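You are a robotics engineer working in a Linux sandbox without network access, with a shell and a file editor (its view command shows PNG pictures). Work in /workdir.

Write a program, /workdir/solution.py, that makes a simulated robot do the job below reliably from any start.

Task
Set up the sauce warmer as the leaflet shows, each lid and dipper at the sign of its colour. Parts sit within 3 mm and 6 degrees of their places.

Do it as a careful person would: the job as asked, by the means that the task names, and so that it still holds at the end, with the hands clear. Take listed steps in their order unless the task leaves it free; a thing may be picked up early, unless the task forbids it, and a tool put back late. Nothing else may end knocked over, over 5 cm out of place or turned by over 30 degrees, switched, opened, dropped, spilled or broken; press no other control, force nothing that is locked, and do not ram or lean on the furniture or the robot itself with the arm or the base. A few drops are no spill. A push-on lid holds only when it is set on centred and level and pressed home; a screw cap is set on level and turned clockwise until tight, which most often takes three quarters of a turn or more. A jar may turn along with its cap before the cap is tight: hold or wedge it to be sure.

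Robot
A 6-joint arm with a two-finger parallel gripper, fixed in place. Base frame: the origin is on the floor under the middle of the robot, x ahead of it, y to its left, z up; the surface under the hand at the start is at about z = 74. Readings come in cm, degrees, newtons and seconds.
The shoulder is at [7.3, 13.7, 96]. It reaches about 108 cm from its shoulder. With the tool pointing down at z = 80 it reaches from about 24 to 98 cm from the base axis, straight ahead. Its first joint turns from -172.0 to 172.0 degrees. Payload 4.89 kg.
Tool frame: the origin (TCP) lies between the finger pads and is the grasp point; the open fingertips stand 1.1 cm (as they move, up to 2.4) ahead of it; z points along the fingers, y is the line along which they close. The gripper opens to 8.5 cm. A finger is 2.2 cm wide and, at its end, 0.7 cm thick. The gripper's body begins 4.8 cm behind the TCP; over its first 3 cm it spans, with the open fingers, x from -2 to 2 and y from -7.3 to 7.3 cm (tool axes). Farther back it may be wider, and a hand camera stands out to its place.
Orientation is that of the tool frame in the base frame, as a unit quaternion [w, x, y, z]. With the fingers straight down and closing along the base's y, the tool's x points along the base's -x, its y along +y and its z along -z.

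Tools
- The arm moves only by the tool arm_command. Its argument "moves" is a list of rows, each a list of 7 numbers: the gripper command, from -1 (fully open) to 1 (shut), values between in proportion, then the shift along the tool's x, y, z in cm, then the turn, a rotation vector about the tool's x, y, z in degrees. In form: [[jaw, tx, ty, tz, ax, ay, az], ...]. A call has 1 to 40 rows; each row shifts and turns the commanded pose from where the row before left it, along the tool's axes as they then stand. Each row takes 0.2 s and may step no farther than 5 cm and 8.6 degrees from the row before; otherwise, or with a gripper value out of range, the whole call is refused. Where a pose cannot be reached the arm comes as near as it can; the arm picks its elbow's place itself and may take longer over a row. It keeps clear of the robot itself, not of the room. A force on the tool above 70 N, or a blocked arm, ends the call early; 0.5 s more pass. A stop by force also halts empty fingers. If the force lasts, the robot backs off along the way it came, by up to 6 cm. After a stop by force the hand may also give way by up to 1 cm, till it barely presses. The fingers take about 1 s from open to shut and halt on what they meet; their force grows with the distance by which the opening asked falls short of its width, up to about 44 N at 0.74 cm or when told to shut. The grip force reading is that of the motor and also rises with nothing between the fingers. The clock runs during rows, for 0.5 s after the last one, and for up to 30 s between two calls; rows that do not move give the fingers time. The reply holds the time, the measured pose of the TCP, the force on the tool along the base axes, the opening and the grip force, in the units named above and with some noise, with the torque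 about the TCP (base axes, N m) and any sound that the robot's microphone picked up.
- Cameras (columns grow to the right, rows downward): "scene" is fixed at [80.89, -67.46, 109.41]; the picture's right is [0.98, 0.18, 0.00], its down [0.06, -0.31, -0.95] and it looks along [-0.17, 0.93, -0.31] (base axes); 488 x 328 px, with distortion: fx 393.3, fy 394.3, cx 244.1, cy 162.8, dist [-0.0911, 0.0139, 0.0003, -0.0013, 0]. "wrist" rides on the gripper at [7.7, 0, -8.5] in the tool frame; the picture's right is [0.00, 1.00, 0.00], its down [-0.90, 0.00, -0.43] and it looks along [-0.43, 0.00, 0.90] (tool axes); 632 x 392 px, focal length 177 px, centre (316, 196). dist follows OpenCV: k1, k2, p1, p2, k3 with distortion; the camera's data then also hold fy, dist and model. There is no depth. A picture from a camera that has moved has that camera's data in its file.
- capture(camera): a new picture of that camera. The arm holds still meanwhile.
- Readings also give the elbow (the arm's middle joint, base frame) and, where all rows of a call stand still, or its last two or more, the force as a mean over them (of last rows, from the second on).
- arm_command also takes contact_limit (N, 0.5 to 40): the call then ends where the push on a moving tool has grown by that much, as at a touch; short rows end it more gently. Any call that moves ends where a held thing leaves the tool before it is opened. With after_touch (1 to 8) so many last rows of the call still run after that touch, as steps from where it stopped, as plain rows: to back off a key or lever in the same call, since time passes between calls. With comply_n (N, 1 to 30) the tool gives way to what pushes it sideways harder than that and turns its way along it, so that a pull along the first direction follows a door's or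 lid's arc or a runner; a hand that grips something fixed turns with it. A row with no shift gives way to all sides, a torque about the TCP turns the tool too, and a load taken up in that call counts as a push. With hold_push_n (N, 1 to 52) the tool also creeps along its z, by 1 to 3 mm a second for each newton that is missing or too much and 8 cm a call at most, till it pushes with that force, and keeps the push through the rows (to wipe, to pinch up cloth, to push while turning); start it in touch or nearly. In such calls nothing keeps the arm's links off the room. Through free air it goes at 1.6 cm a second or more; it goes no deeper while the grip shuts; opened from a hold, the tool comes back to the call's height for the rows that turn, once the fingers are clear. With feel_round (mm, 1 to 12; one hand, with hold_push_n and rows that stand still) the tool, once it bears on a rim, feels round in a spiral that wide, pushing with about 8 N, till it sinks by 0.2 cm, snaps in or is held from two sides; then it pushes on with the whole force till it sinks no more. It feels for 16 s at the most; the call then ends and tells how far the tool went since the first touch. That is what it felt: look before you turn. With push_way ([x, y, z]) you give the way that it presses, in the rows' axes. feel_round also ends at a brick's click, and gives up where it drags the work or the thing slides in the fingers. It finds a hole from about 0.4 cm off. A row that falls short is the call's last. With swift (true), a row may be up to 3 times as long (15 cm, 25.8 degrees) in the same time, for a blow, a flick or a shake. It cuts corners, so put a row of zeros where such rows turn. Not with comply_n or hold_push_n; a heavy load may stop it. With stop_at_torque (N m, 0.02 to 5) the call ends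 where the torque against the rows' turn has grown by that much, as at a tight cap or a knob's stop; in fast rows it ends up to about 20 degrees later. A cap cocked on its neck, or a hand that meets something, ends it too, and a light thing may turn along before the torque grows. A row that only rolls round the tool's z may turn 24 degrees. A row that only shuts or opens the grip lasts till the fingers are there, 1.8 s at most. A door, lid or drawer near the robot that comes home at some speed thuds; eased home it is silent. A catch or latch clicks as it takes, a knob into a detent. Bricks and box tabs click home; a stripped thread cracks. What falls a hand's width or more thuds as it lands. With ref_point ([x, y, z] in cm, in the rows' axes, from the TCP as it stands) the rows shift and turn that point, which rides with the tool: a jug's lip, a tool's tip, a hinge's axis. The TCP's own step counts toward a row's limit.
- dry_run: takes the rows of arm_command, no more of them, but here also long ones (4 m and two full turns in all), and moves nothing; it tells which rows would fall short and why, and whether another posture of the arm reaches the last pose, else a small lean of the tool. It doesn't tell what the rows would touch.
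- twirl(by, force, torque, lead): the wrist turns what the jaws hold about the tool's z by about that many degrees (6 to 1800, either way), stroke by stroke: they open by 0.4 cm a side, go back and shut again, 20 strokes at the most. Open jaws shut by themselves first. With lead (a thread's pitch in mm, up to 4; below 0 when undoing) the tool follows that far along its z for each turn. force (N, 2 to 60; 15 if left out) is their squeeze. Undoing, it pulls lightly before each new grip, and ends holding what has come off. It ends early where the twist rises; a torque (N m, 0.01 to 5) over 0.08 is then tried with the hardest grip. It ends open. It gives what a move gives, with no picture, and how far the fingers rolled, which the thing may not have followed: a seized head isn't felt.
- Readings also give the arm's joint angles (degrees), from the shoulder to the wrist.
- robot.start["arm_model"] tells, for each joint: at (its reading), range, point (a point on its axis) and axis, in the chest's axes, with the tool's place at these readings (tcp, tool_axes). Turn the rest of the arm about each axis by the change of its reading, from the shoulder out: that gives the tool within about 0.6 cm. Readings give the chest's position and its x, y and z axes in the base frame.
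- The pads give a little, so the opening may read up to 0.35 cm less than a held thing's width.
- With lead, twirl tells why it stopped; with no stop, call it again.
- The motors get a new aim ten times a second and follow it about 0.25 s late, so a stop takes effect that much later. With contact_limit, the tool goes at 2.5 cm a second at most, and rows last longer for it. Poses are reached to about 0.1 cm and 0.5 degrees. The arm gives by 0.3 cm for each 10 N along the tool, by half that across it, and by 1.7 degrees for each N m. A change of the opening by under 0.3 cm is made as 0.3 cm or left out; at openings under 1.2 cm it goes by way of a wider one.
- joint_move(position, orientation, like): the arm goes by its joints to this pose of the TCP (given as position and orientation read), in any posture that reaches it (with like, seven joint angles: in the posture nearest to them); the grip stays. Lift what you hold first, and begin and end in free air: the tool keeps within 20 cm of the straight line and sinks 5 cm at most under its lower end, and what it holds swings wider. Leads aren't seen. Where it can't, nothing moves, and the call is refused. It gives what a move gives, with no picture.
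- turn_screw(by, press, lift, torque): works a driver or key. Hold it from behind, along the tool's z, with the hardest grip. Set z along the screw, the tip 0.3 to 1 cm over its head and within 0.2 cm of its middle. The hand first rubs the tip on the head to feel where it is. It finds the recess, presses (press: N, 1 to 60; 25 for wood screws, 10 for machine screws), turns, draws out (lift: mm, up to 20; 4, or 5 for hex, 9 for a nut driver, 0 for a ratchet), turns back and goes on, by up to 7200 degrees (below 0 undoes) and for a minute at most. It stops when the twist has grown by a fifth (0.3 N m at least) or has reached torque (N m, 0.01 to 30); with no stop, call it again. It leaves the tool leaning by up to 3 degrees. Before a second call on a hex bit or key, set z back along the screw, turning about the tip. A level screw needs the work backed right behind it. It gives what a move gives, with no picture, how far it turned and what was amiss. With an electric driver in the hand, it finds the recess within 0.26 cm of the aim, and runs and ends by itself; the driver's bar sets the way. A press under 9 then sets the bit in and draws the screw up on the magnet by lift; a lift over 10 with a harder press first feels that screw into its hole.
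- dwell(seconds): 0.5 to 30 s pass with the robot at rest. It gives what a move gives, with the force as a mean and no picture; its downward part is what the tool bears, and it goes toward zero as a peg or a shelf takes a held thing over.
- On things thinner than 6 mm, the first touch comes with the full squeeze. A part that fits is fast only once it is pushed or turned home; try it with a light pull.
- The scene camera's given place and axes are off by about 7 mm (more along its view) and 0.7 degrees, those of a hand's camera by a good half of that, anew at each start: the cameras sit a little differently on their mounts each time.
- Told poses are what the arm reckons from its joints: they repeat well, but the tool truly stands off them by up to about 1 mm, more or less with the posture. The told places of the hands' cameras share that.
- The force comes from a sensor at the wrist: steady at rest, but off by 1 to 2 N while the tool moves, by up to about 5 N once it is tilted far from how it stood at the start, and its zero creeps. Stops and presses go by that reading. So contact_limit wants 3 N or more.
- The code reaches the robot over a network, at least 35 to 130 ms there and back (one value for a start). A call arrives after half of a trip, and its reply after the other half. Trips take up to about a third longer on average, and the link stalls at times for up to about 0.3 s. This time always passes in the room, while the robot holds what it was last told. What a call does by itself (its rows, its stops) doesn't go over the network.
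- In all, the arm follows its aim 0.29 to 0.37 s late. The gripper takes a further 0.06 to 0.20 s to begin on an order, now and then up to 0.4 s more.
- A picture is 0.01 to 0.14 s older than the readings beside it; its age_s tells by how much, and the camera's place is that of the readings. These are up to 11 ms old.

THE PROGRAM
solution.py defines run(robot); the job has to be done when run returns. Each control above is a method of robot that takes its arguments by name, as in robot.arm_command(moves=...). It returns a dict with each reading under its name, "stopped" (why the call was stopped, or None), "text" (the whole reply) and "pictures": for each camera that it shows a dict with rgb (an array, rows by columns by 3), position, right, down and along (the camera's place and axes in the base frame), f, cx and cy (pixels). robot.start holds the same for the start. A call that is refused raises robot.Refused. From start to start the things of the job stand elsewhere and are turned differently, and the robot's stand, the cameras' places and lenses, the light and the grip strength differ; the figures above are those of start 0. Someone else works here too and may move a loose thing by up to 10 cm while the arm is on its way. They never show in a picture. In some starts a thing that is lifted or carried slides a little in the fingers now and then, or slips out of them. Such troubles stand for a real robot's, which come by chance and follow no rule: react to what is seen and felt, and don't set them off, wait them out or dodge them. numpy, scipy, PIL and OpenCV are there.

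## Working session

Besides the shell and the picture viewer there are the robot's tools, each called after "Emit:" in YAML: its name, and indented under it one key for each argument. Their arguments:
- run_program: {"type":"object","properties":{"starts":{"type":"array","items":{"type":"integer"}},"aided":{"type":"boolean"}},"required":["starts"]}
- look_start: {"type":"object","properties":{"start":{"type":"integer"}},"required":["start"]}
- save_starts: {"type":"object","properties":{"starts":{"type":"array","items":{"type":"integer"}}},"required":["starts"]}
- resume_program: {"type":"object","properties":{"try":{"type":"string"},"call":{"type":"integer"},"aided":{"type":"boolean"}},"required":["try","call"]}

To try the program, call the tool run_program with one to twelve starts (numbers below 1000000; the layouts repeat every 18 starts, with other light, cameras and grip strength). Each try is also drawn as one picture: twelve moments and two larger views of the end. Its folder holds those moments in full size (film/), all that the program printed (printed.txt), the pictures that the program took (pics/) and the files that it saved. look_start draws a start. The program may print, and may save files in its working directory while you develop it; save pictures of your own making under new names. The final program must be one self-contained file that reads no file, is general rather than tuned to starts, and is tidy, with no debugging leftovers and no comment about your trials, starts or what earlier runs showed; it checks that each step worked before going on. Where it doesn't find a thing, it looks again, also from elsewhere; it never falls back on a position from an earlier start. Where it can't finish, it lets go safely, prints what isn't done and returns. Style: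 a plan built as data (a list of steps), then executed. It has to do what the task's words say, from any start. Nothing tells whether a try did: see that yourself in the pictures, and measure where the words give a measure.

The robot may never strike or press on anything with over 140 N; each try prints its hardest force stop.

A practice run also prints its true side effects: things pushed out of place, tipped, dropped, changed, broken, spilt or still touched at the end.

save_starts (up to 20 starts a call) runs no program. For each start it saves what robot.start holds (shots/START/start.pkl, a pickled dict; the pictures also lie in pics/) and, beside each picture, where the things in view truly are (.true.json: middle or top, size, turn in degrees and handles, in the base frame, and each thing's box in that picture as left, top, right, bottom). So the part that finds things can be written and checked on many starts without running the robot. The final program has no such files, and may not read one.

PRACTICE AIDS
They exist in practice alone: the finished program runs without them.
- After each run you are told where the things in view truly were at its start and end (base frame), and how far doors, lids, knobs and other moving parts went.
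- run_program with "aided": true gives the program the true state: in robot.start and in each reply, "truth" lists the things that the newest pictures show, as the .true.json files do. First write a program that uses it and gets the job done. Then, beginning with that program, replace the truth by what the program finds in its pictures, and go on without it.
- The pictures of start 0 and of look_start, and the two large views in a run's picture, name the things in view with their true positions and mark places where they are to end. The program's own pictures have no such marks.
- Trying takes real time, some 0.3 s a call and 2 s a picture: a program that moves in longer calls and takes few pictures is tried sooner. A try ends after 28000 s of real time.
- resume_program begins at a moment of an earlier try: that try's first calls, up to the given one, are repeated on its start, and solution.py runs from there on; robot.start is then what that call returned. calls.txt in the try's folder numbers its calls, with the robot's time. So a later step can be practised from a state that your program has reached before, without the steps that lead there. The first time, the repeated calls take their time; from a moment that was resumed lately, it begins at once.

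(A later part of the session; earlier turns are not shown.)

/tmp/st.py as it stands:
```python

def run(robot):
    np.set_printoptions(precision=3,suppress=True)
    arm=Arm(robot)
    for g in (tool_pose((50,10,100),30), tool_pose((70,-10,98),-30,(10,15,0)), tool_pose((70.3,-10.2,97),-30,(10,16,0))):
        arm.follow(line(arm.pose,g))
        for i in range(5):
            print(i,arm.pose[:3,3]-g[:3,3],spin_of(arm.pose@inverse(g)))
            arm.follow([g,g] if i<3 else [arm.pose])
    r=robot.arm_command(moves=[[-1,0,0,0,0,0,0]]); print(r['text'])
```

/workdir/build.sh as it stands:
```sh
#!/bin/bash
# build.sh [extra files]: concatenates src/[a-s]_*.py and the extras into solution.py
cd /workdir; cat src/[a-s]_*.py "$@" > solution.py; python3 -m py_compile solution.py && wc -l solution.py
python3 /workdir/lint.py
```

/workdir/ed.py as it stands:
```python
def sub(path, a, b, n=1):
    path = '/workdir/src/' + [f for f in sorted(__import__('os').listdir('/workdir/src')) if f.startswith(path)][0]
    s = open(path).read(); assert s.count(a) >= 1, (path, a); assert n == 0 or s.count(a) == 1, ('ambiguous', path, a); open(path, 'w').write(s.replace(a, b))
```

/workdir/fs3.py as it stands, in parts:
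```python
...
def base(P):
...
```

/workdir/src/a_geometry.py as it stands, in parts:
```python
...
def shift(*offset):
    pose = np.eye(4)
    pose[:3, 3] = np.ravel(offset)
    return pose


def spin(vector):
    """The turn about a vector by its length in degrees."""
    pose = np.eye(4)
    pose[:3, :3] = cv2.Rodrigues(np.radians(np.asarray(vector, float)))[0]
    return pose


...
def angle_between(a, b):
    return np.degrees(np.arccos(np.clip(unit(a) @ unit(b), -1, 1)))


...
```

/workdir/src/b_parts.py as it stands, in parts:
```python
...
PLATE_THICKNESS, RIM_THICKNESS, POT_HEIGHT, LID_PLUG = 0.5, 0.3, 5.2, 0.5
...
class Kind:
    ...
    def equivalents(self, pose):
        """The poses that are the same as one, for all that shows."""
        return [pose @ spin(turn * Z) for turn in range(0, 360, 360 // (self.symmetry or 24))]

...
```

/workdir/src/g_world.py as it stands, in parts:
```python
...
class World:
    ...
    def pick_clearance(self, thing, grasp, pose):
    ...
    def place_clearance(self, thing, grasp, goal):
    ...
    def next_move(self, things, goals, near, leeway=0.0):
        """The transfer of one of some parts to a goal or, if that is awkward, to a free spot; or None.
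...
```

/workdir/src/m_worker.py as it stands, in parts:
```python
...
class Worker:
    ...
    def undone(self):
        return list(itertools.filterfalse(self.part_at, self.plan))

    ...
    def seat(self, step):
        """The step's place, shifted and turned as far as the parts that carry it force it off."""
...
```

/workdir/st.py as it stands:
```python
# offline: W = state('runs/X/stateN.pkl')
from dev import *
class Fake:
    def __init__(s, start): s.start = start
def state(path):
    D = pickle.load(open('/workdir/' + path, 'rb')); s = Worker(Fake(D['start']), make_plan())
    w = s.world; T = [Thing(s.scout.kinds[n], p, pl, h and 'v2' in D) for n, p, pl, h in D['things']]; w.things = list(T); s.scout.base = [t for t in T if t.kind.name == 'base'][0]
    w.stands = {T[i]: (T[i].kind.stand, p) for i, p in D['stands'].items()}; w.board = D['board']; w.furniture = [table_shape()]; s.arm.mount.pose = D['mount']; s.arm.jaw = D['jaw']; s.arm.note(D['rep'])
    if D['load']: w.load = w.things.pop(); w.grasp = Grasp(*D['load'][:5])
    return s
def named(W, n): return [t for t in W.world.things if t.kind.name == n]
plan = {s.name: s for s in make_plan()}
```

```bash
cd /workdir && cat > t94.py <<'E'
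# plate on its side against the panels: what is planned?
from st import *
import re
from multiprocessing import Pool
def one(d):
    out=[]
    for f in sorted(glob.glob(d+'/state*.pkl'),key=lambda f:int(re.findall(r'\d+',f)[-1])):
        W=state(f[9:])
        if W.undone() and W.undone()[0].kind=='plate' and not W.world.load: break
    w=W.world; t=named(W,'plate')[0]; base=W.scout.base.pose
    for name,pose in (('front',base@shift(-4,-6.6,1.85)@spin(82*X)@shift(0,4.715,0)),('back',base@shift(3,8.6,1.85)@spin(-62*X)@shift(0,-4.715,0)),('low',base@shift(3,-15,0.05)@spin(20*X)@shift(0,4.715,0)),('low2',base@shift(3,-13,0.05)@spin(35*X)@shift(0,4.715,0))):
        t.pose=pose; t0=time.time(); T=w.next_move([t],t.kind.equivalents(W.seat(plan['top plate'])),W.arm.pose)
        out.append(f"{name}: "+(f"c{T.cost:.1f} w{T.grasp.width} lean {angle_between((T.source@T.grasp.tool)[:3,2],-Z):.0f}/{angle_between((T.goal@T.grasp.tool)[:3,2],-Z):.0f} clr {w.pick_clearance(t,T.grasp,T.source):.1f}/{w.place_clearance(t,T.grasp,T.goal):.1f}" if T else 'NONE')+f' {time.time()-t0:.0f}s')
    return d[-8:]+' '+' | '.join(out)
with Pool(4) as p:
    for l in p.imap(one,sorted(glob.glob('/workdir/runs/064_*'))): print(l)
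E
nproc; time python3 t94.py
```

```text
2
start100 front: c2.8 w0.5 lean 8/45 clr 3.0/3.0 2s | back: c3.4 w0.5 lean 37/45 clr 3.0/3.0 3s | low: c4.1 w1.45 lean 47/43 clr 0.4/3.0 0s | low2: NONE 1s
start101 front: c2.8 w0.5 lean 8/45 clr 3.0/3.0 2s | back: c3.3 w0.5 lean 37/45 clr 3.0/3.0 3s | low: c4.0 w1.45 lean 47/43 clr 0.4/3.0 0s | low2: c5.0 w1.45 lean 35/0 clr 0.7/1.0 4s
start102 front: c2.9 w0.5 lean 8/45 clr 3.0/3.0 2s | back: c3.3 w0.5 lean 37/45 clr 3.0/3.0 2s | low: c4.0 w1.45 lean 47/43 clr 0.4/3.0 0s | low2: c5.0 w1.45 lean 35/0 clr 0.7/1.0 4s
start103 front: c2.8 w0.5 lean 8/45 clr 3.0/3.0 2s | back: c3.3 w0.5 lean 37/45 clr 3.0/3.0 3s | low: c4.0 w1.45 lean 47/43 clr 0.4/3.0 0s | low2: c5.0 w1.45 lean 35/0 clr 0.7/1.0 4s
start104 front: c3.0 w0.5 lean 8/45 clr 3.0/3.0 2s | back: c3.1 w0.5 lean 37/45 clr 3.0/3.0 3s | low: c4.0 w1.45 lean 20/0 clr 1.1/1.0 2s | low2: NONE 2s
start105 front: c2.8 w0.5 lean 8/45 clr 3.0/3.0 2s | back: c3.3 w0.5 lean 37/45 clr 3.0/3.0 3s | low: c4.0 w1.45 lean 47/43 clr 0.4/3.0 0s | low2: c5.0 w1.45 lean 35/0 clr 0.7/1.0 5s
_start94 front: c2.8 w0.5 lean 8/45 clr 3.0/3.0 2s | back: c3.3 w0.5 lean 37/45 clr 3.0/3.0 2s | low: c4.0 w1.45 lean 47/43 clr 0.4/3.0 0s | low2: c5.0 w1.45 lean 35/0 clr 0.7/1.0 4s
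_start95 front: c2.8 w0.5 lean 8/45 clr 3.0/2.9 2s | back: c3.3 w0.5 lean 37/45 clr 3.0/3.0 3s | low: c4.0 w1.45 lean 47/43 clr 0.4/3.0 0s | low2: c5.0 w1.45 lean 35/0 clr 0.7/1.0 5s
_start96 front: c2.8 w0.5 lean 8/45 clr 3.0/3.0 2s | back: c3.3 w0.5 lean 37/45 clr 3.0/3.0 3s | low: c4.0 w1.45 lean 47/43 clr 0.4/3.0 0s | low2: c5.0 w1.45 lean 35/0 clr 0.7/1.0 4s
_start97 front: c2.8 w0.5 lean 8/45 clr 3.0/3.0 3s | back: c3.3 w0.5 lean 37/45 clr 3.0/3.0 3s | low: c4.0 w1.45 lean 47/43 clr 0.4/3.0 0s | low2: c5.0 w1.45 lean 35/0 clr 0.7/1.0 4s
_start98 front: c2.8 w0.5 lean 8/45 clr 3.0/3.0 2s | back: c3.3 w0.5 lean 37/45 clr 3.0/3.0 3s | low: c4.0 w1.45 lean 47/43 clr 0.4/3.0 0s | low2: c5.2 w1.45 lean 35/0 clr 0.7/1.0 2s
_start99 front: c2.9 w0.5 lean 8/45 clr 3.0/3.0 2s | back: c3.3 w0.5 lean 37/45 clr 3.0/3.0 2s | low: c4.0 w1.45 lean 47/43 clr 0.4/3.0 0s | low2: c5.0 w1.45 lean 35/0 clr 0.7/1.0 3s
real	0m34.657s
user	1m4.426s
sys	0m3.186s
```

```bash
cd /workdir && echo '{"p":{"plate":1},"skip":["candle","pot","lid","dipper","sign"],"seed":5,"at":[0.6,1.0]}' > inject.txt
```

```text
(no output)
```

Emit:
run_program:
  starts: [8,2,5,16]
  aided: true

```text
start 8: the program ran to its end; ended at 830 s after 421 calls; force stops 0; side effects: none; picture: runs/066_start8/film.png
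truly, at the start (base frame, cm): warmer base middle [50.8, 26.3, 77.0], turned -45.0 degrees; warming candle middle [48.5, 6.2, 76.1], turned -160.0 degrees; sauce pot middle [10.5, 40.7, 77.6], turned -45.0 degrees; yellow knob lid middle [78.4, -10.1, 76.3], turned 175.0 degrees; yellow dipper middle [76.4, 11.0, 82.0], turned -45.0 degrees; yellow dhal sign middle [58.2, -7.5, 77.2], turned -45.0 degrees; warming candle middle [44.8, 12.9, 76.1], turned -80.0 degrees; sauce pot middle [19.3, 51.1, 77.6], turned -44.0 degrees; green knob lid middle [89.5, 5.1, 76.3], turned -63.0 degrees; green dipper middle [66.3, 0.8, 82.0], turned -45.0 degrees; green chutney sign middle [62.0, -3.6, 77.2], turned -45.0 degrees; warming candle middle [37.8, 21.1, 76.1], turned -49.0 degrees; sauce pot middle [25.2, 58.9, 77.6], turned -48.0 degrees; red knob lid middle [66.4, -16.8, 76.6], turned -122.0 degrees; red dipper middle [71.4, 5.9, 82.0], turned -45.0 degrees; red sambal sign middle [51.7, -1.2, 77.2], turned -45.0 degrees
truly, at the end (base frame, cm): warmer base middle [50.8, 26.3, 77.0], turned -45.0 degrees; warming candle middle [48.5, 6.2, 76.1], turned -160.0 degrees; sauce pot middle [10.0, 41.3, 77.6], turned -42.0 degrees; yellow knob lid middle [78.4, -10.1, 76.3], turned 175.0 degrees; yellow dipper middle [76.4, 11.0, 82.0], turned -45.0 degrees; yellow dhal sign middle [58.2, -7.5, 77.2], turned -45.0 degrees; warming candle middle [44.8, 12.9, 76.1], turned -80.0 degrees; sauce pot middle [19.3, 51.1, 77.6], turned -44.0 degrees; green knob lid middle [89.5, 5.1, 76.3], turned -63.0 degrees; green dipper middle [66.3, 0.8, 82.0], turned -45.0 degrees; green chutney sign middle [62.0, -3.6, 77.2], turned -45.0 degrees; warming candle middle [37.8,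 21.1, 76.1], turned -49.0 degrees; sauce pot middle [25.2, 58.9, 77.6], turned -48.0 degrees; red knob lid middle [66.4, -16.8, 76.6], turned -122.0 degrees; red dipper middle [71.4, 5.9, 82.0], turned -45.0 degrees; red sambal sign middle [51.7, -1.2, 77.2], turned -45.0 degrees
top plate: the arm was stopped on its way: test drop
top plate: it is not to be seen in the fingers
top plate: the fingers did not close on it as they should
top plate: the fingers did not close on it as they should
top plate: the fingers did not close on it as they should
top plate: the fingers did not close on it as they should
top plate: the fingers did not close on it as they should
the warmer is set up

start 2: the program ran to its end; ended at 412 s after 211 calls; force stops 0; side effects: none; picture: runs/066_start2/film.png
truly, at the start (base frame, cm): warmer base middle [61.6, 30.1, 77.0], turned -55.0 degrees; warming candle middle [44.1, 26.1, 76.1], turned -144.0 degrees; sauce pot middle [17.0, 44.3, 77.6], turned 23.0 degrees; yellow knob lid middle [85.8, -2.3, 76.6], turned -45.0 degrees; yellow dipper middle [89.4, 13.2, 82.0], turned 146.0 degrees; yellow dhal sign middle [70.0, -4.2, 77.2], turned -45.0 degrees; warming candle middle [46.1, 11.5, 75.7], turned 106.0 degrees; sauce pot middle [23.2, 55.0, 77.2], turned -45.0 degrees; green knob lid middle [97.2, 3.1, 76.6], turned -104.0 degrees; green dipper middle [79.8, 2.6, 82.0], turned -151.0 degrees; green chutney sign middle [73.9, -0.4, 77.2], turned -45.0 degrees; warming candle middle [65.6, -8.3, 75.7], turned 162.0 degrees; sauce pot middle [42.2, 62.6, 77.6], turned -165.0 degrees; red knob lid middle [79.3, -15.6, 76.6], turned 62.0 degrees; red dipper middle [80.2, 10.8, 82.0], turned -137.0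 degrees; red sambal sign middle [63.6, 2.1, 77.2], turned -45.0 degrees
truly, at the end (base frame, cm): warmer base middle [61.6, 30.1, 77.0], turned -55.0 degrees; warming candle middle [44.1, 26.1, 76.1], turned -144.0 degrees; sauce pot middle [17.0, 44.3, 77.6], turned 23.0 degrees; yellow knob lid middle [85.8, -2.3, 76.6], turned -45.0 degrees; yellow dipper middle [89.4, 13.2, 82.0], turned 146.0 degrees; yellow dhal sign middle [70.0, -4.2, 77.2], turned -45.0 degrees; warming candle middle [46.1, 11.5, 75.7], turned 106.0 degrees; sauce pot middle [23.2, 55.0, 77.2], turned -45.0 degrees; green knob lid middle [97.2, 3.1, 76.6], turned -104.0 degrees; green dipper middle [79.8, 2.6, 82.0], turned -151.0 degrees; green chutney sign middle [73.9, -0.4, 77.2], turned -45.0 degrees; warming candle middle [65.6, -8.3, 75.7], turned 162.0 degrees; sauce pot middle [42.2, 62.6, 77.6], turned -165.0 degrees; red knob lid middle [79.3, -15.6, 76.6], turned 62.0 degrees; red dipper middle [80.2, 10.8, 82.0], turned -137.0 degrees; red sambal sign middle [63.6, 2.1, 77.2], turned -45.0 degrees
top plate: the arm was stopped on its way: test drop
the warmer is set up

start 5: the program ran to its end; ended at 551 s after 263 calls; force stops 0; side effects: none; picture: runs/066_start5/film.png
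truly, at the start (base frame, cm): warmer base middle [57.4, 21.2, 77.0], turned -46.0 degrees; warming candle middle [58.0, 1.1, 76.1], turned 6.0 degrees; sauce pot middle [10.2, 39.1, 77.2], turned 64.0 degrees; yellow knob lid middle [77.7, -14.3, 76.6], turned -112.0 degrees; yellow dipper middle [84.5, 8.2, 82.0], turned 47.0 degrees; yellow dhal sign middle [64.1, -12.8, 77.2], turned -46.0 degrees; warming candle middle [42.5, 16.5, 76.1], turned -145.0 degrees; sauce pot middle [26.1, 41.9, 77.6], turned 131.0 degrees; green knob lid middle [93.4, -3.8, 76.6], turned 12.0 degrees; green dipper middle [72.4, -4.7, 82.0], turned -46.0 degrees; green chutney sign middle [68.0, -9.0, 77.2], turned -46.0 degrees; warming candle middle [30.4, 13.8, 75.8], turned 105.0 degrees; sauce pot middle [30.4, 54.4, 77.6], turned 127.0 degrees; red knob lid middle [67.9, -22.5, 76.6], turned 174.0 degrees; red dipper middle [79.6, -0.6, 82.0], turned -34.0 degrees; red sambal sign middle [57.8, -6.4, 77.2], turned -46.0 degrees
truly, at the end (base frame, cm): warmer base middle [57.5, 21.2, 77.0], turned -46.0 degrees; warming candle middle [58.0, 1.1, 76.1], turned 6.0 degrees; sauce pot middle [10.2, 39.1, 77.2], turned 64.0 degrees; yellow knob lid middle [77.7, -14.3, 76.6], turned -112.0 degrees; yellow dipper middle [84.5, 8.2, 82.0], turned 47.0 degrees; yellow dhal sign middle [64.1, -12.8, 77.2], turned -46.0 degrees; warming candle middle [42.5, 16.5, 76.1], turned -145.0 degrees; sauce pot middle [26.1, 41.9, 77.6], turned 132.0 degrees; green knob lid middle [93.4, -3.8, 76.6], turned 12.0 degrees; green dipper middle [72.4, -4.7, 82.0], turned -46.0 degrees; green chutney sign middle [68.0, -9.0, 77.2], turned -46.0 degrees; warming candle middle [30.4, 13.8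, 75.8], turned 105.0 degrees; sauce pot middle [30.4, 54.4, 77.6], turned 127.0 degrees; red knob lid middle [67.9, -22.5, 76.6], turned 174.0 degrees; red dipper middle [79.6, -0.6, 82.0], turned -34.0 degrees; red sambal sign middle [57.8, -6.4, 77.2], turned -46.0 degrees
top plate: the arm was stopped on its way: test drop
the warmer is set up

start 16: the program ran to its end; ended at 578 s after 284 calls; force stops 0; side effects: none; picture: runs/066_start16/film.png
truly, at the start (base frame, cm): warmer base middle [38.5, 45.5, 77.0], turned 0.0 degrees; warming candle middle [42.2, 31.1, 76.1], turned 174.0 degrees; sauce pot middle [-5.3, 22.2, 77.6], turned -47.0 degrees; yellow knob lid middle [83.1, 38.7, 76.5], turned -134.0 degrees; yellow dipper middle [69.0, 55.0, 82.0], turned 76.0 degrees; yellow dhal sign middle [67.5, 26.5, 77.2], turned 0.0 degrees; warming candle middle [23.2, 28.4, 76.1], turned -18.0 degrees; sauce pot middle [-0.3, 39.0, 77.6], turned 0.0 degrees; green knob lid middle [79.5, 52.4, 76.6], turned 69.0 degrees; green dipper middle [67.5, 38.2, 82.0], turned 0.0 degrees; green chutney sign middle [67.5, 32.0, 77.2], turned 0.0 degrees; warming candle middle [41.7, 20.6, 75.7], turned -137.0 degrees; sauce pot middle [1.1, 50.9, 77.6], turned -86.0 degrees; red knob lid middle [82.1, 22.1, 76.6], turned 159.0 degrees; red dipper middle [63.6, 45.9, 82.0], turned -140.0 degrees; red sambal sign middle [58.5, 26.5, 77.2], turned 0.0 degrees
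truly, at the end (base frame, cm): warmer base middle [38.5, 45.5, 77.0], turned 0.0 degrees; warming candle middle [42.2, 31.1, 76.1], turned 174.0 degrees; sauce pot middle [-5.3, 22.2, 77.6], turned -47.0 degrees; yellow knob lid middle [83.1, 38.7, 76.5], turned -134.0 degrees; yellow dipper middle [69.0, 55.0, 82.0], turned 76.0 degrees; yellow dhal sign middle [67.5, 26.5, 77.2], turned 0.0 degrees; warming candle middle [23.2, 28.4, 76.1], turned -18.0 degrees; sauce pot middle [-0.3, 39.0, 77.6], turned 0.0 degrees; green knob lid middle [79.5, 52.4, 76.6], turned 69.0 degrees; green dipper middle [67.5, 38.2, 82.0], turned 0.0 degrees; green chutney sign middle [67.5, 32.0, 77.2], turned 0.0 degrees; warming candle middle [41.7, 20.6, 75.7], turned -137.0 degrees; sauce pot middle [1.1, 50.9, 77.6], turned -86.0 degrees; red knob lid middle [82.1, 22.1, 76.6], turned 159.0 degrees; red dipper middle [63.6, 45.9, 82.0], turned -140.0 degrees; red sambal sign middle [58.5, 26.5, 77.2], turned 0.0 degrees
top plate: the arm was stopped on its way: test drop
top plate: it is not to be seen in the fingers
the warmer is set up
```

```bash
cd /workdir; for s in 8 2 5 16; do echo == $s; sed -n '/INJECT/,$p' runs/066_start$s/log.txt | grep -vE "search|examine base|found again base|refit" | cut -c1-190 | head -48; done
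```

```text
== 8
[96]  INJECT top plate [-5.9  4.6 14.7]
[97]  TROUBLE the arm was stopped on its way: test drop [-5.9  4.6 14.6]
[111]   cands ['e0.59 c1.0 s2.1 [0.  6.5 2. ] t0', 'e0.58 c1.0 s2.1 [0.  6.5 2. ] t0']
[120]   cands ['e0.60 c1.0 s1.7 [0.  6.5 2. ] t0', 'e0.60 c1.0 s1.7 [0.  6.5 2. ] t0']
[132]   cands ['e0.78 c1.0 s1.9 [-6.1  3.2  6.7] t65', 'e0.78 c1.0 s1.9 [-6.1  3.2  6.7] t65', 'e0.78 c1.0 s1.9 [-6.1  3.2  6.7] t65']
[141]   cands ['e0.71 c1.0 s1.4 [-6.1  3.2  6.7] t65', 'e0.70 c1.0 s1.4 [-6.1  3.2  6.7] t65', 'e0.70 c1.0 s1.4 [-6.1  3.2  6.7] t65']
[141]   examine plate True e0.71 c1.0 s1.4 [ 0.01 -0.03  0.01] [   0.1    0.4 -179.8] 
[141]   found again plate [-2.1  5.2 13.9] -> [-6.1  3.2  6.7] tilt 65
[163]   SITS panel True [-0.05  0.02 -0.02] [ 0.1 -0.8 -0. ] 
[163]   SITS panel True [ 0.02 -0.04 -0.03] [-0.2 -0.4 -0.1] 
[163] top plate: pick at [-6.1  3.2  6.7] tilt 65 cost 3.0 w0.5 lean 34/45 clr 3.0/3.0 hid 0.3
[171]  TROUBLE it is not to be seen in the fingers [-4.7  1.4 16.7]
[187]   cands ['e0.94 c1.0 s1.5 [-29.1   1.9   1.3] t13']
[187]   examine plate True e0.94 c1.0 s1.5 [-1.28 -3.01 -9.  ] [-54.7  17.7  -4.9] 
[187] top plate: pick at [-29.1   1.9   1.3] tilt 13 cost 7.6 w1.45 lean 13/0 clr -0.1/1.0 hid 0.2
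[196]  TROUBLE the fingers did not close on it as they should [-31.6  -2.4   9.5]
[208]   cands ['e0.96 c1.0 s1.5 [-29.1   2.1   1.3] t13']
[217]   cands ['e0.94 c1.0 s1.5 [-29.1   2.1   1.2] t13']
[217]   examine plate True e0.94 c1.0 s1.5 [-0.02 -0.01 -0.01] [-0.2 -0.1 -0. ] 
[217]   found again plate [-29.2   1.9   1.3] -> [-29.1   2.1   1.2] tilt 13
[217] top plate: pick at [-29.1   2.1   1.2] tilt 13 cost 7.9 w1.45 lean 13/0 clr -0.1/1.0 hid 0.2
[226]  TROUBLE the fingers did not close on it as they should [-30.6   6.7   9.7]
[238]   cands ['e0.95 c1.0 s1.5 [-29.1   2.1   1.3] t13']
[247]   cands ['e0.95 c1.0 s1.5 [-29.1   2.1   1.3] t13']
[247]   examine plate True e0.95 c1.0 s1.5 [ 0.03 -0.01 -0.03] [ 0.1  0.1 -0. ] 
[247]   found again plate [-29.2   2.1   1.3] -> [-29.1   2.1   1.3] tilt 13
[247] top plate: pick at [-29.1   2.1   1.3] tilt 13 cost 7.7 w1.45 lean 13/0 clr -0.1/1.0 hid 0.2
[256]  TROUBLE the fingers did not close on it as they should [-31.5  -2.2   9.5]
[268]   cands ['e0.95 c1.0 s1.5 [-29.1   2.1   1.3] t13']
[277]   cands ['e0.95 c1.0 s1.5 [-29.1   2.1   1.3] t13']
[277]   examine plate True e0.95 c1.0 s1.5 [-0.04  0.02 -0.05] [-0.2  0.   0. ] 
[277]   found again plate [-29.1   2.1   1.3] -> [-29.1   2.1   1.3] tilt 13
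[277] top plate: pick at [-29.1   2.1   1.3] tilt 13 cost 8.3 w1.45 lean 13/0 clr -0.1/1.0 hid 0.2
[286]  TROUBLE the fingers did not close on it as they should [-30.5   6.8   9.7]
[298]   cands ['e0.95 c1.0 s1.5 [-29.1   2.2   1.3] t13']
[307]   cands ['e0.95 c1.0 s1.5 [-29.1   2.1   1.3] t13']
[307]   examine plate True e0.95 c1.0 s1.5 [-0.06  0.   -0.01] [-0.3  0.  -0. ] 
[307]   found again plate [-29.1   2.1   1.3] -> [-29.1   2.1   1.3] tilt 13
[307] top plate: pick at [-29.1   2.1   1.3] tilt 13 cost 8.4 w1.45 lean 13/0 clr -0.1/1.0 hid 0.2
[316]  TROUBLE the fingers did not close on it as they should [-31.5  -2.    9.5]
[328]   cands ['e0.95 c1.0 s1.5 [-29.1   2.2   1.3] t13']
[337]   cands ['e0.95 c1.0 s1.5 [-29.1   2.2   1.2] t13']
[337]   examine plate True e0.95 c1.0 s1.5 [ 0.01 -0.02 -0.07] [ 0.1 -0.   0. ] 
[337]   found again plate [-29.1   2.1   1.3] -> [-29.1   2.2   1.2] tilt 13
[337] top plate: pick at [-29.1   2.2   1.2] tilt 13 cost 8.6 w1.45 lean 13/0 clr -0.1/1.0 hid 0.2
[347]   hold w1.56 e0.75 c1.0 s0.4 [ 0.03 -0.13  0.1 ] [ 0.2 -0.8 -0.1] 
[351]   SLID w1.56 e0.72 c1.0 s0.4 [-0.08  0.05 -0.05] [-0.1  0.2  0.4] 
[364]   cands ['e0.95 c1.0 s1.5 [-25.4   0.1   1.8] t0']
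== 2
[97]  INJECT top plate [ 2.5  4.3 13.9]
[98]  TROUBLE the arm was stopped on its way: test drop [ 2.5  4.3 13.9]
[112]   cands ['e0.58 c1.0 s2.1 [-1.2  5.9  2. ] t0', 'e0.58 c1.0 s2.1 [-1.2  5.9  2. ] t0']
[121]   cands ['e0.57 c1.0 s1.7 [-1.1  5.9  2. ] t0', 'e0.57 c1.0 s1.7 [-1.1  5.9  2. ] t0']
[133]   cands ['e0.92 c1.0 s1.8 [1.1 4.6 6.7] t16', 'e0.92 c1.0 s1.8 [1.1 4.6 6.7] t16', 'e0.92 c1.0 s1.8 [1.1 4.6 6.7] t16']
[142]   cands ['e0.91 c1.0 s1.4 [1.1 4.6 6.7] t16']
[142]   examine plate True e0.91 c1.0 s1.4 [ 0.02 -0.03 -0.  ] [ 0.2 -0.1 -0. ] 
[142]   found again plate [-1.3  5.  13.2] -> [1.1 4.6 6.7] tilt 16
[164]   SITS panel True [-0.04  0.03 -0.01] [-0.  -0.1  0. ] 
[164]   SITS panel True [-0.09 -0.   -0.01] [-0.4 -0.9 -0.1] 
[164] top plate: pick at [1.1 4.6 6.7] tilt 16 cost 1.4 w1.45 lean 27/43 clr 1.8/3.0 hid 0.3
[173]   hold w1.37 e0.76 c1.0 s0.2 [0.04 0.03 0.13] [ 1.  -0.3  0.2] 
[176]   hold w1.37 e0.88 c1.0 s0.2 [-0.02  0.04  0.03] [ 0.2  0.1 -0.1] 
[178]   hold w1.37 e0.86 c1.0 s0.2 [-0.01  0.02 -0.01] [ 0.1 -0.  -0. ] 
[184]   hold w1.37 e0.75 c1.0 s0.2 [ 0.01 -0.02  0.  ] [ 0.1 -0.  -0.2] 
[184]   home True [-0.01  0.09 -0.13] stopped
[187]   SITS plate True [ 0.1  -0.11 -0.08] [ 0.3  0.  -0. ] 
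[209]   SITS plate True [ 0.09 -0.11 -0.08] [0.  0.1 0.1] 
[211] END 419s real, cpu 77s, clock 412.1
== 5
[100]  INJECT top plate [-5.9  4.6 14.6]
[101]  TROUBLE the arm was stopped on its way: test drop [-5.9  4.6 14.6]
[115]   cands ['e0.62 c1.0 s2.2 [-0.   6.5  2. ] t0', 'e0.62 c1.0 s2.2 [-0.   6.5  2. ] t0']
[124]   cands ['e0.63 c1.0 s1.7 [0.  6.5 2. ] t0', 'e0.63 c1.0 s1.7 [0.  6.5 2. ] t0']
[136]   cands ['e0.83 c1.0 s1.8 [-5.1  4.5  7.3] t63', 'e0.83 c1.0 s1.8 [-5.1  4.5  7.3] t63', 'e0.83 c1.0 s1.8 [-5.1  4.5  7.3] t63']
[145]   cands ['e0.76 c1.0 s1.4 [-5.   4.5  7.3] t64']
[145]   examine plate True e0.76 c1.0 s1.4 [ 0.02 -0.03 -0.01] [0.1 0.  0. ] 
[145]   found again plate [-2.1  5.2 13.9] -> [-5.   4.5  7.3] tilt 64
[167]   SITS panel True [ 0.05  0.05 -0.02] [0.  0.7 0. ] 
[167]   SITS panel True [ 0.    0.01 -0.04] [0.  0.1 0. ] 
[167] top plate: pick at [-5.   4.5  7.3] tilt 64 cost 3.1 w0.5 lean 38/45 clr 3.0/3.0 hid 0.3
[175]   hold w0.41 e0.77 c1.0 s0.1 [-0.    0.01 -0.  ] [-0.4 -0.   0.3] 
[178]   hold w0.41 e0.81 c1.0 s0.1 [0. 0. 0.] [-0.  0.  0.] 
[191]   cands ['e0.97 c1.0 s1.5 [-27.2   2.3   1.2] t12']
[191]   examine plate True e0.97 c1.0 s1.5 [-0.61 -4.46 -7.99] [-52.9  18.7   1.5] 
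[191] top plate: pick at [-27.2   2.3   1.2] tilt 12 cost 6.6 w1.45 lean 12/0 clr 0.0/1.0 hid 0.2
[201]   hold w1.56 e0.84 c1.0 s0.4 [-0.08  0.18  0.02] [-0.2 -0.6 -0.1] 
[204]   SLID w1.56 e0.84 c1.0 s0.4 [0.01 0.01 0.03] [-0.1 -0.2  0. ] 
[205]    CMD {} stopped in row 31: the held thing left the tool; the commanded pose is now the measured one | []
[216]   cands ['e0.94 c1.0 s1.5 [-25.5   0.1   1.7] t0']
[216]   examine plate True e0.94 c1.0 s1.5 [ 1.62 -0.05 -6.9 ] [ -0.3 -32.4   0.4] 
[216] top plate: pick at [-25.5   0.1   1.7] tilt 0 cost 3.2 w1.45 lean 43/43 clr 0.6/3.0 hid 0.3
[225]   SLID w1.36 e0.84 c1.0 s0.2 [ 0.06 -0.1   0.34] [-0.1  0.3 -0.1] 
[228]   SLID w1.39 e0.74 c1.0 s0.2 [-0.08  0.05  0.43] [0.4 0.1 0.1] 
[230]   hold w1.39 e0.71 c1.0 s0.2 [-0.01  0.02  0.02] [-0.1  0.1 -0.1] 
[236]   hold w1.39 e0.75 c1.0 s0.2 [ 0.   -0.03  0.02] [-0.1  0.1 -0. ] 
[236]   home True [ 0.03 -0.09 -0.16] stopped
[239]   SITS plate True [ 0.04 -0.09 -0.09] [-0.  -0.   0.2] 
[261]   SITS plate True [ 0.04 -0.05 -0.11] [0.  0.  0.4] 
[263] END 538s real, cpu 89s, clock 550.6
== 16
[110]  INJECT top plate [-4.8  5.  14.7]
[111]  TROUBLE the arm was stopped on its way: test drop [-4.8  5.  14.7]
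[125]   cands ['e0.66 c1.0 s2.2 [0.  6.5 2. ] t0', 'e0.66 c1.0 s2.2 [0.  6.5 2. ] t0']
[134]   cands ['e0.64 c1.0 s1.7 [0.1 6.5 2. ] t0', 'e0.64 c1.0 s1.7 [0.1 6.5 2. ] t0']
[146]   cands ['e0.82 c1.0 s1.9 [-5.6  2.7  7.2] t64', 'e0.82 c1.0 s1.9 [-5.6  2.7  7.2] t64', 'e0.82 c1.0 s1.9 [-5.6  2.7  7.2] t64']
[155]   cands ['e0.73 c1.0 s1.4 [-5.6  2.6  7.1] t64']
[155]   examine plate True e0.73 c1.0 s1.4 [0.   0.02 0.02] [-0.1  0.2  0.3] 
[155]   found again plate [-0.9  5.3 14. ] -> [-5.6  2.6  7.1] tilt 64
[177]   SITS panel True [-0.12  0.05  0.04] [ 0.1 -0.9 -0.2] 
[177]   SITS panel True [-0.   -0.11 -0.05] [-0.2  0.9 -0.5] 
[177] top plate: pick at [-5.6  2.6  7.1] tilt 64 cost 3.2 w0.5 lean 38/45 clr 3.0/3.0 hid 0.3
[185]  TROUBLE it is not to be seen in the fingers [-5.   0.6 16. ]
[201]   cands ['e0.94 c1.0 s1.5 [-28.6   2.8   1.2] t12']
[201]   examine plate True e0.94 c1.0 s1.5 [-0.36 -3.58 -8.96] [-54.5  16.7  -6.3] 
[201] top plate: pick at [-28.6   2.8   1.2] tilt 12 cost 5.9 w1.45 lean 12/0 clr 0.4/1.0 hid 0.2
[211]   hold w1.56 e0.80 c1.0 s0.4 [-0.02  0.08  0.03] [-0.1 -0.6 -0.3] 
[214]   SLID w1.56 e0.79 c1.0 s0.4 [-0.01 -0.02 -0.04] [ 0.1 -0.1  0. ] 
[227]   cands ['e0.93 c1.0 s1.5 [-25.4   0.3   1.7] t0']
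[227]   examine plate True e0.93 c1.0 s1.5 [ 0.16 -0.04 -0.22] [ 0.3  0.3 -0. ] 
[227] top plate: pick at [-25.4   0.3   1.7] tilt 0 cost 3.6 w1.45 lean 43/43 clr 0.6/3.0 hid 0.3
[236]   SLID w1.40 e0.89 c1.0 s0.2 [-0.01  0.04  0.29] [0.3 0.5 0.2] 
[239]   hold w1.40 e0.76 c1.0 s0.2 [ 0.15 -0.16  0.01] [-0.5 -1.2 -0.4] 
[241]   hold w1.40 e0.77 c1.0 s0.2 [ 0.02  0.02 -0.01] [ 0.  0. -0.] 
[247]   hold w1.36 e0.71 c1.0 s0.2 [ 0.06 -0.1  -0.13] [-2.2 -0.2 -0.4] 
[247]   home False [0.02 0.03 0.41] stopped
[249]   hold w1.36 e0.74 c1.0 s0.2 [-0.05  0.01  0.05] [ 0.2 -0.1  0.2] 
[251]   hold w1.36 e0.77 c1.0 s0.2 [-0.01  0.    0.01] [-0.  -0.1  0.1] 
[256]   home True [-0.05  0.06 -0.06] stopped
[257]   hold w1.36 e0.73 c1.0 s0.2 [ 0.06 -0.02 -0.04] [-0.  -0.3 -0.3] 
[257]   home True [-0.03  0.12 -0.01] stopped
[260]   SITS plate True [ 0.08 -0.02 -0.08] [ 0.3  0.1 -0.7] 
[282]   SITS plate True [ 0.1  -0.02 -0.08] [ 0.   0.  -0.6] 
[284] END 588s real, cpu 86s, clock 578.0
```

```bash
cd /workdir && python3 - <<'E'
from ed import sub
sub('b_', '''[side * Z], PLATE_THICKNESS, side * np.array([65, 90, 115]),
                         (0.6,), makeshift=True, blind=True, rearing=(-4.7 * Y, Y))
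''', '''[side * Z], PLATE_THICKNESS, [side * 90], (0.6,),
                         makeshift=True, blind=True, rearing=(-4.7 * Y, Y))
''')
E
./build.sh src/x_debug.py; echo '{"p":{"plate":1},"skip":["pot","lid","dipper","sign"],"seed":6,"at":[0.45,0.9]}' > inject.txt; python3 t94.py | cut -c1-120
```

```text
2547 solution.py
long lines: []
start100 front: c2.8 w0.5 lean 8/45 clr 3.0/3.0 1s | back: c3.5 w0.5 lean 28/45 clr 3.0/3.0 2s | low: c4.1 w1.45 lean 47
start101 front: c2.8 w0.5 lean 8/45 clr 3.0/3.0 1s | back: c3.4 w0.5 lean 28/45 clr 3.0/3.0 2s | low: c4.0 w1.45 lean 47
start102 front: c2.9 w0.5 lean 8/45 clr 3.0/3.0 1s | back: c3.4 w0.5 lean 28/45 clr 3.0/3.0 1s | low: c4.0 w1.45 lean 47
start103 front: c2.8 w0.5 lean 8/45 clr 3.0/3.0 1s | back: c3.8 w0.5 lean 28/45 clr 3.0/3.0 2s | low: c4.0 w1.45 lean 47
start104 front: c3.0 w0.5 lean 8/45 clr 3.0/3.0 1s | back: c3.2 w0.5 lean 28/45 clr 3.0/3.0 3s | low: c4.0 w1.45 lean 20
start105 front: c2.8 w0.5 lean 8/45 clr 3.0/3.0 1s | back: c3.4 w0.5 lean 28/45 clr 3.0/3.0 2s | low: c4.0 w1.45 lean 47
_start94 front: c2.8 w0.5 lean 8/45 clr 3.0/3.0 1s | back: c3.4 w0.5 lean 28/45 clr 3.0/3.0 2s | low: c4.0 w1.45 lean 47
_start95 front: c2.8 w0.5 lean 8/45 clr 3.0/2.9 1s | back: c3.4 w0.5 lean 28/45 clr 3.0/2.9 3s | low: c4.0 w1.45 lean 47
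_start96 front: c2.8 w0.5 lean 8/45 clr 3.0/3.0 1s | back: c3.4 w0.5 lean 28/45 clr 3.0/3.0 3s | low: c4.0 w1.45 lean 47
_start97 front: c2.8 w0.5 lean 8/45 clr 3.0/3.0 2s | back: c3.4 w0.5 lean 28/45 clr 3.0/3.0 3s | low: c4.0 w1.45 lean 47
_start98 front: c2.8 w0.5 lean 8/45 clr 3.0/3.0 2s | back: c3.4 w0.5 lean 28/45 clr 3.0/3.0 3s | low: c4.0 w1.45 lean 47
_start99 front: c2.9 w0.5 lean 8/45 clr 3.0/3.0 1s | back: c3.4 w0.5 lean 28/45 clr 3.0/3.0 1s | low: c4.0 w1.45 lean 47
```

Emit:
run_program:
  starts: [0,1,4,9,17]
  aided: true

```text
start 0: the program ran to its end; ended at 736 s after 351 calls; force stops 0; side effects: none; picture: runs/067_start0/film.png
truly, at the start (base frame, cm): warmer base middle [50.9, 28.7, 77.0], turned 133.0 degrees; warming candle middle [40.5, 18.7, 76.1], turned -144.0 degrees; sauce pot middle [11.4, 48.7, 77.4], turned -52.0 degrees; yellow knob lid middle [82.7, -7.3, 76.3], turned -119.0 degrees; yellow dipper middle [92.0, 22.6, 75.9], turned -57.0 degrees; yellow dhal sign middle [62.8, -4.5, 77.2], turned -45.0 degrees; warming candle middle [56.8, -7.0, 75.7], turned -17.0 degrees; sauce pot middle [23.3, 52.1, 77.6], turned -45.0 degrees; green knob lid middle [91.2, 1.4, 76.3], turned 138.0 degrees; green dipper middle [70.9, 1.8, 82.0], turned -121.0 degrees; green chutney sign middle [66.7, -0.5, 77.2], turned -45.0 degrees; warming candle middle [42.3, 7.5, 75.7], turned 159.0 degrees; sauce pot middle [28.1, 61.9, 77.6], turned -147.0 degrees; red knob lid middle [72.8, -17.4, 76.3], turned 79.0 degrees; red dipper middle [77.2, 8.2, 82.0], turned 53.0 degrees; red sambal sign middle [56.4, 1.9, 77.2], turned -45.0 degrees
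truly, at the end (base frame, cm): warmer base middle [50.9, 28.7, 77.0], turned 133.0 degrees; warming candle middle [57.8, 22.7, 77.9], turned -151.0 degrees; sauce pot middle [11.4, 48.7, 77.4], turned -52.0 degrees; yellow knob lid middle [82.7, -7.3, 76.3], turned -119.0 degrees; yellow dipper middle [92.0, 22.6, 75.9], turned -57.0 degrees; yellow dhal sign middle [62.8, -4.5, 77.2], turned -45.0 degrees; warming candle middle [51.6, 29.4, 77.9], turned 39.0 degrees; sauce pot middle [23.3, 52.1, 77.6], turned -45.0 degrees; green knob lid middle [91.2, 1.4, 76.3], turned 138.0 degrees; green dipper middle [70.9, 1.8, 82.0], turned -121.0 degrees; green chutney sign middle [66.7, -0.5, 77.2], turned -45.0 degrees; warming candle middle [45.6, 36.0, 77.9], turned -112.0 degrees; sauce pot middle [28.1, 61.9, 77.6], turned -147.0 degrees; red knob lid middle [72.8, -17.4, 76.3], turned 79.0 degrees; red dipper middle [77.2, 8.2, 82.0], turned 53.0 degrees; red sambal sign middle [56.4, 1.9, 77.2], turned -45.0 degrees
left candle: the arm was stopped on its way: stopped in row 10: the held thing left the tool; the commanded pose is now the measured one
top plate: the arm was stopped on its way: test drop
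the warmer is set up

start 1: the program ran to its end; ended at 668 s after 333 calls; force stops 0; side effects: none; picture: runs/067_start1/film.png
truly, at the start (base frame, cm): warmer base middle [45.5, -23.5, 77.0], turned -90.0 degrees; warming candle middle [32.9, -21.4, 76.1], turned 179.0 degrees; sauce pot middle [27.0, 17.4, 77.6], turned 14.0 degrees; yellow knob lid middle [39.9, -65.7, 76.6], turned 138.0 degrees; yellow dipper middle [64.1, -53.0, 75.9], turned -90.0 degrees; yellow dhal sign middle [26.5, -52.5, 77.2], turned -90.0 degrees; warming candle middle [20.5, -7.5, 75.7], turned -27.0 degrees; sauce pot middle [38.4, 19.7, 77.6], turned -81.0 degrees; green knob lid middle [52.8, -65.7, 76.6], turned 45.0 degrees; green dipper middle [38.7, -49.5, 82.0], turned -6.0 degrees; green chutney sign middle [32.0, -52.5, 77.2], turned -90.0 degrees; warming candle middle [22.7, -35.2, 76.1], turned -114.0 degrees; sauce pot middle [54.9, 22.3, 77.2], turned 48.0 degrees; red knob lid middle [26.3, -68.8, 76.3], turned -72.0 degrees; red dipper middle [45.4, -52.5, 82.0], turned -90.0 degrees; red sambal sign middle [26.5, -43.5, 77.2], turned -90.0 degrees
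truly, at the end (base frame, cm): warmer base middle [45.5, -23.5, 77.0], turned -90.0 degrees; warming candle middle [44.5, -14.5, 77.9], turned -135.0 degrees; sauce pot middle [27.0, 17.4, 77.6], turned 14.0 degrees; yellow knob lid middle [39.9, -65.7, 76.6], turned 138.0 degrees; yellow dipper middle [64.1, -53.0, 75.9], turned -90.0 degrees; yellow dhal sign middle [26.5, -52.5, 77.2], turned -90.0 degrees; warming candle middle [44.5, -32.5, 77.9], turned 3.0 degrees; sauce pot middle [38.4, 19.7, 77.6], turned -81.0 degrees; green knob lid middle [52.8, -65.7, 76.6], turned 45.0 degrees; green dipper middle [38.7, -49.5, 82.0], turned -6.0 degrees; green chutney sign middle [32.0, -52.5, 77.2], turned -90.0 degrees; warming candle middle [44.6, -23.5, 77.9], turned -82.0 degrees; sauce pot middle [54.9, 22.3, 77.2], turned 48.0 degrees; red knob lid middle [26.3, -68.8, 76.3], turned -72.0 degrees; red dipper middle [45.4, -52.5, 82.0], turned -90.0 degrees; red sambal sign middle [26.5, -43.5, 77.2], turned -90.0 degrees
top plate: the arm was stopped on its way: test drop
top plate: it is not to be seen in the fingers
the warmer is set up

start 4: the program ran to its end; ended at 718 s after 353 calls; force stops 0; side effects: none; picture: runs/067_start4/film.png
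truly, at the start (base frame, cm): warmer base middle [59.9, 23.3, 77.0], turned -44.0 degrees; warming candle middle [57.6, -6.4, 76.1], turned 130.0 degrees; sauce pot middle [19.6, 37.5, 77.6], turned -44.0 degrees; yellow knob lid middle [83.2, -8.4, 76.6], turned -44.0 degrees; yellow dipper middle [85.6, 11.4, 82.0], turned -133.0 degrees; yellow dhal sign middle [67.5, -10.6, 77.2], turned -44.0 degrees; warming candle middle [36.4, 19.8, 76.1], turned -24.0 degrees; sauce pot middle [27.6, 45.7, 77.6], turned -44.0 degrees; green dipper middle [75.8, -4.4, 82.0], turned -165.0 degrees; green chutney sign middle [71.3, -6.6, 77.2], turned -44.0 degrees; warming candle middle [46.9, 18.1, 76.1], turned -141.0 degrees; sauce pot middle [36.9, 56.9, 77.6], turned 76.0 degrees; red knob lid middle [78.1, -22.4, 76.4], turned 149.0 degrees; red dipper middle [79.4, 4.1, 82.0], turned -65.0 degrees; red sambal sign middle [61.0, -4.3, 77.2], turned -44.0 degrees; end panel middle [68.9, 2.7, 79.6], turned -44.0 degrees
truly, at the end (base frame, cm): warmer base middle [59.9, 23.3, 77.0], turned -44.0 degrees; warming candle middle [59.2, 22.7, 77.9], turned 167.0 degrees; sauce pot middle [19.6, 37.5, 77.6], turned -44.0 degrees; yellow knob lid middle [83.2, -8.4, 76.6], turned -44.0 degrees; yellow dipper middle [85.6, 11.4, 82.0], turned -133.0 degrees; yellow dhal sign middle [67.5, -10.6, 77.2], turned -44.0 degrees; warming candle middle [52.8, 28.9, 77.9], turned -25.0 degrees; sauce pot middle [27.6, 45.7, 77.6], turned -44.0 degrees; green knob lid middle [90.9, 5.7, 76.6], turned 55.0 degrees; green dipper middle [75.8, -4.4, 82.0], turned -165.0 degrees; green chutney sign middle [71.3, -6.6, 77.2], turned -44.0 degrees; warming candle middle [65.7, 16.2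, 77.9], turned -97.0 degrees; sauce pot middle [36.9, 56.9, 77.6], turned 76.0 degrees; red knob lid middle [78.1, -22.4, 76.4], turned 149.0 degrees; red dipper middle [79.4, 4.1, 82.0], turned -65.0 degrees; red sambal sign middle [61.0, -4.3, 77.2], turned -44.0 degrees
top plate: the arm was stopped on its way: test drop
middle candle: the fingers met something
the warmer is set up

start 9: the program ran to its end; ended at 755 s after 394 calls; force stops 0; side effects: none; picture: runs/067_start9/film.png
truly, at the start (base frame, cm): warmer base middle [63.8, 27.9, 77.0], turned -45.0 degrees; warming candle middle [43.2, 16.4, 76.1], turned 130.0 degrees; sauce pot middle [17.3, 42.8, 77.6], turned -55.0 degrees; yellow knob lid middle [93.1, -2.8, 76.6], turned -92.0 degrees; yellow dipper middle [100.7, 20.9, 75.7], turned -42.0 degrees; yellow dhal sign middle [70.9, -6.0, 77.2], turned -45.0 degrees; warming candle middle [48.3, 22.3, 76.1], turned -48.0 degrees; sauce pot middle [31.8, 50.8, 77.6], turned -45.0 degrees; green knob lid middle [101.0, 8.1, 76.2], turned 101.0 degrees; green dipper middle [78.9, 0.5, 82.0], turned -17.0 degrees; green chutney sign middle [74.8, -2.2, 77.2], turned -45.0 degrees; warming candle middle [66.1, -9.5, 75.7], turned -25.0 degrees; sauce pot middle [44.8, 63.2, 77.4], turned -78.0 degrees; red knob lid middle [81.5, -15.2, 76.6], turned 8.0 degrees; red dipper middle [83.8, 9.7, 82.0], turned 8.0 degrees; red sambal sign middle [64.5, 0.3, 77.2], turned -45.0 degrees
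truly, at the end (base frame, cm): warmer base middle [63.8, 27.9, 77.0], turned -45.0 degrees; warming candle middle [63.1, 27.3, 77.9], turned 155.0 degrees; sauce pot middle [17.3, 42.8, 77.6], turned -55.0 degrees; yellow knob lid middle [93.1, -2.8, 76.6], turned -92.0 degrees; yellow dipper middle [100.7, 20.9, 75.7], turned -42.0 degrees; yellow dhal sign middle [70.9, -6.0, 77.2], turned -45.0 degrees; warming candle middle [56.8, 33.6, 77.9], turned -48.0 degrees; sauce pot middle [31.8, 50.8, 77.6], turned -45.0 degrees; green knob lid middle [101.0, 8.1, 76.2], turned 101.0 degrees; green dipper middle [78.9, 0.5, 82.0], turned -17.0 degrees; green chutney sign middle [74.8, -2.2, 77.2], turned -45.0 degrees; warming candle middle [69.4, 20.8, 77.9], turned 6.0 degrees; sauce pot middle [44.9, 63.2, 77.4], turned -78.0 degrees; red knob lid middle [81.5, -15.2, 76.6], turned 8.0 degrees; red dipper middle [83.8, 9.7, 82.0], turned 8.0 degrees; red sambal sign middle [64.5, 0.3, 77.2], turned -45.0 degrees
top plate: the arm was stopped on its way: test drop
top plate: it slipped out of the fingers
the warmer is set up

start 17: the program ran to its end; ended at 645 s after 316 calls; force stops 0; side effects: none; picture: runs/067_start17/film.png
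truly, at the start (base frame, cm): warmer base middle [59.2, 30.0, 77.0], turned -56.0 degrees; warming candle middle [36.7, 24.4, 76.1], turned 12.0 degrees; sauce pot middle [13.1, 47.6, 77.6], turned 145.0 degrees; yellow knob lid middle [88.4, -1.8, 76.3], turned 174.0 degrees; yellow dipper middle [93.6, 28.9, 75.1], turned 125.0 degrees; yellow dhal sign middle [66.5, -0.7, 77.2], turned -45.0 degrees; warming candle middle [41.2, 18.6, 76.1], turned -161.0 degrees; sauce pot middle [25.2, 63.8, 77.2], turned -20.0 degrees; green knob lid middle [95.1, 13.8, 76.4], turned -171.0 degrees; green dipper middle [72.5, 6.9, 82.0], turned 18.0 degrees; green chutney sign middle [70.4, 3.2, 77.2], turned -45.0 degrees; warming candle middle [47.6, 12.8, 76.1], turned -146.0 degrees; sauce pot middle [35.2, 73.1, 77.3], turned -9.0 degrees; red knob lid middle [77.1, -10.5, 76.6], turned 124.0 degrees; red dipper middle [79.8, 14.3, 82.0], turned 65.0 degrees; red sambal sign middle [60.1, 5.7, 77.2], turned -45.0 degrees
truly, at the end (base frame, cm): warmer base middle [59.2, 30.0, 77.0], turned -56.0 degrees; warming candle middle [53.3, 37.0, 77.9], turned 6.0 degrees; sauce pot middle [13.1, 47.6, 77.6], turned 145.0 degrees; yellow knob lid middle [88.4, -1.8, 76.3], turned 174.0 degrees; yellow dipper middle [93.6, 28.9, 75.1], turned 125.0 degrees; yellow dhal sign middle [66.5, -0.7, 77.2], turned -45.0 degrees; warming candle middle [58.4, 29.5, 77.9], turned -156.0 degrees; sauce pot middle [25.2, 63.8, 77.2], turned -20.0 degrees; green knob lid middle [95.1, 13.8, 76.4], turned -171.0 degrees; green dipper middle [72.5, 6.9, 82.0], turned 18.0 degrees; green chutney sign middle [70.4, 3.2, 77.2], turned -45.0 degrees; warming candle middle [63.3, 22.0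, 77.9], turned -141.0 degrees; sauce pot middle [35.2, 73.1, 77.3], turned -9.0 degrees; red knob lid middle [77.1, -10.5, 76.6], turned 124.0 degrees; red dipper middle [79.8, 14.3, 82.0], turned 65.0 degrees; red sambal sign middle [60.1, 5.7, 77.2], turned -45.0 degrees
top plate: the arm was stopped on its way: test drop
the warmer is set up
```

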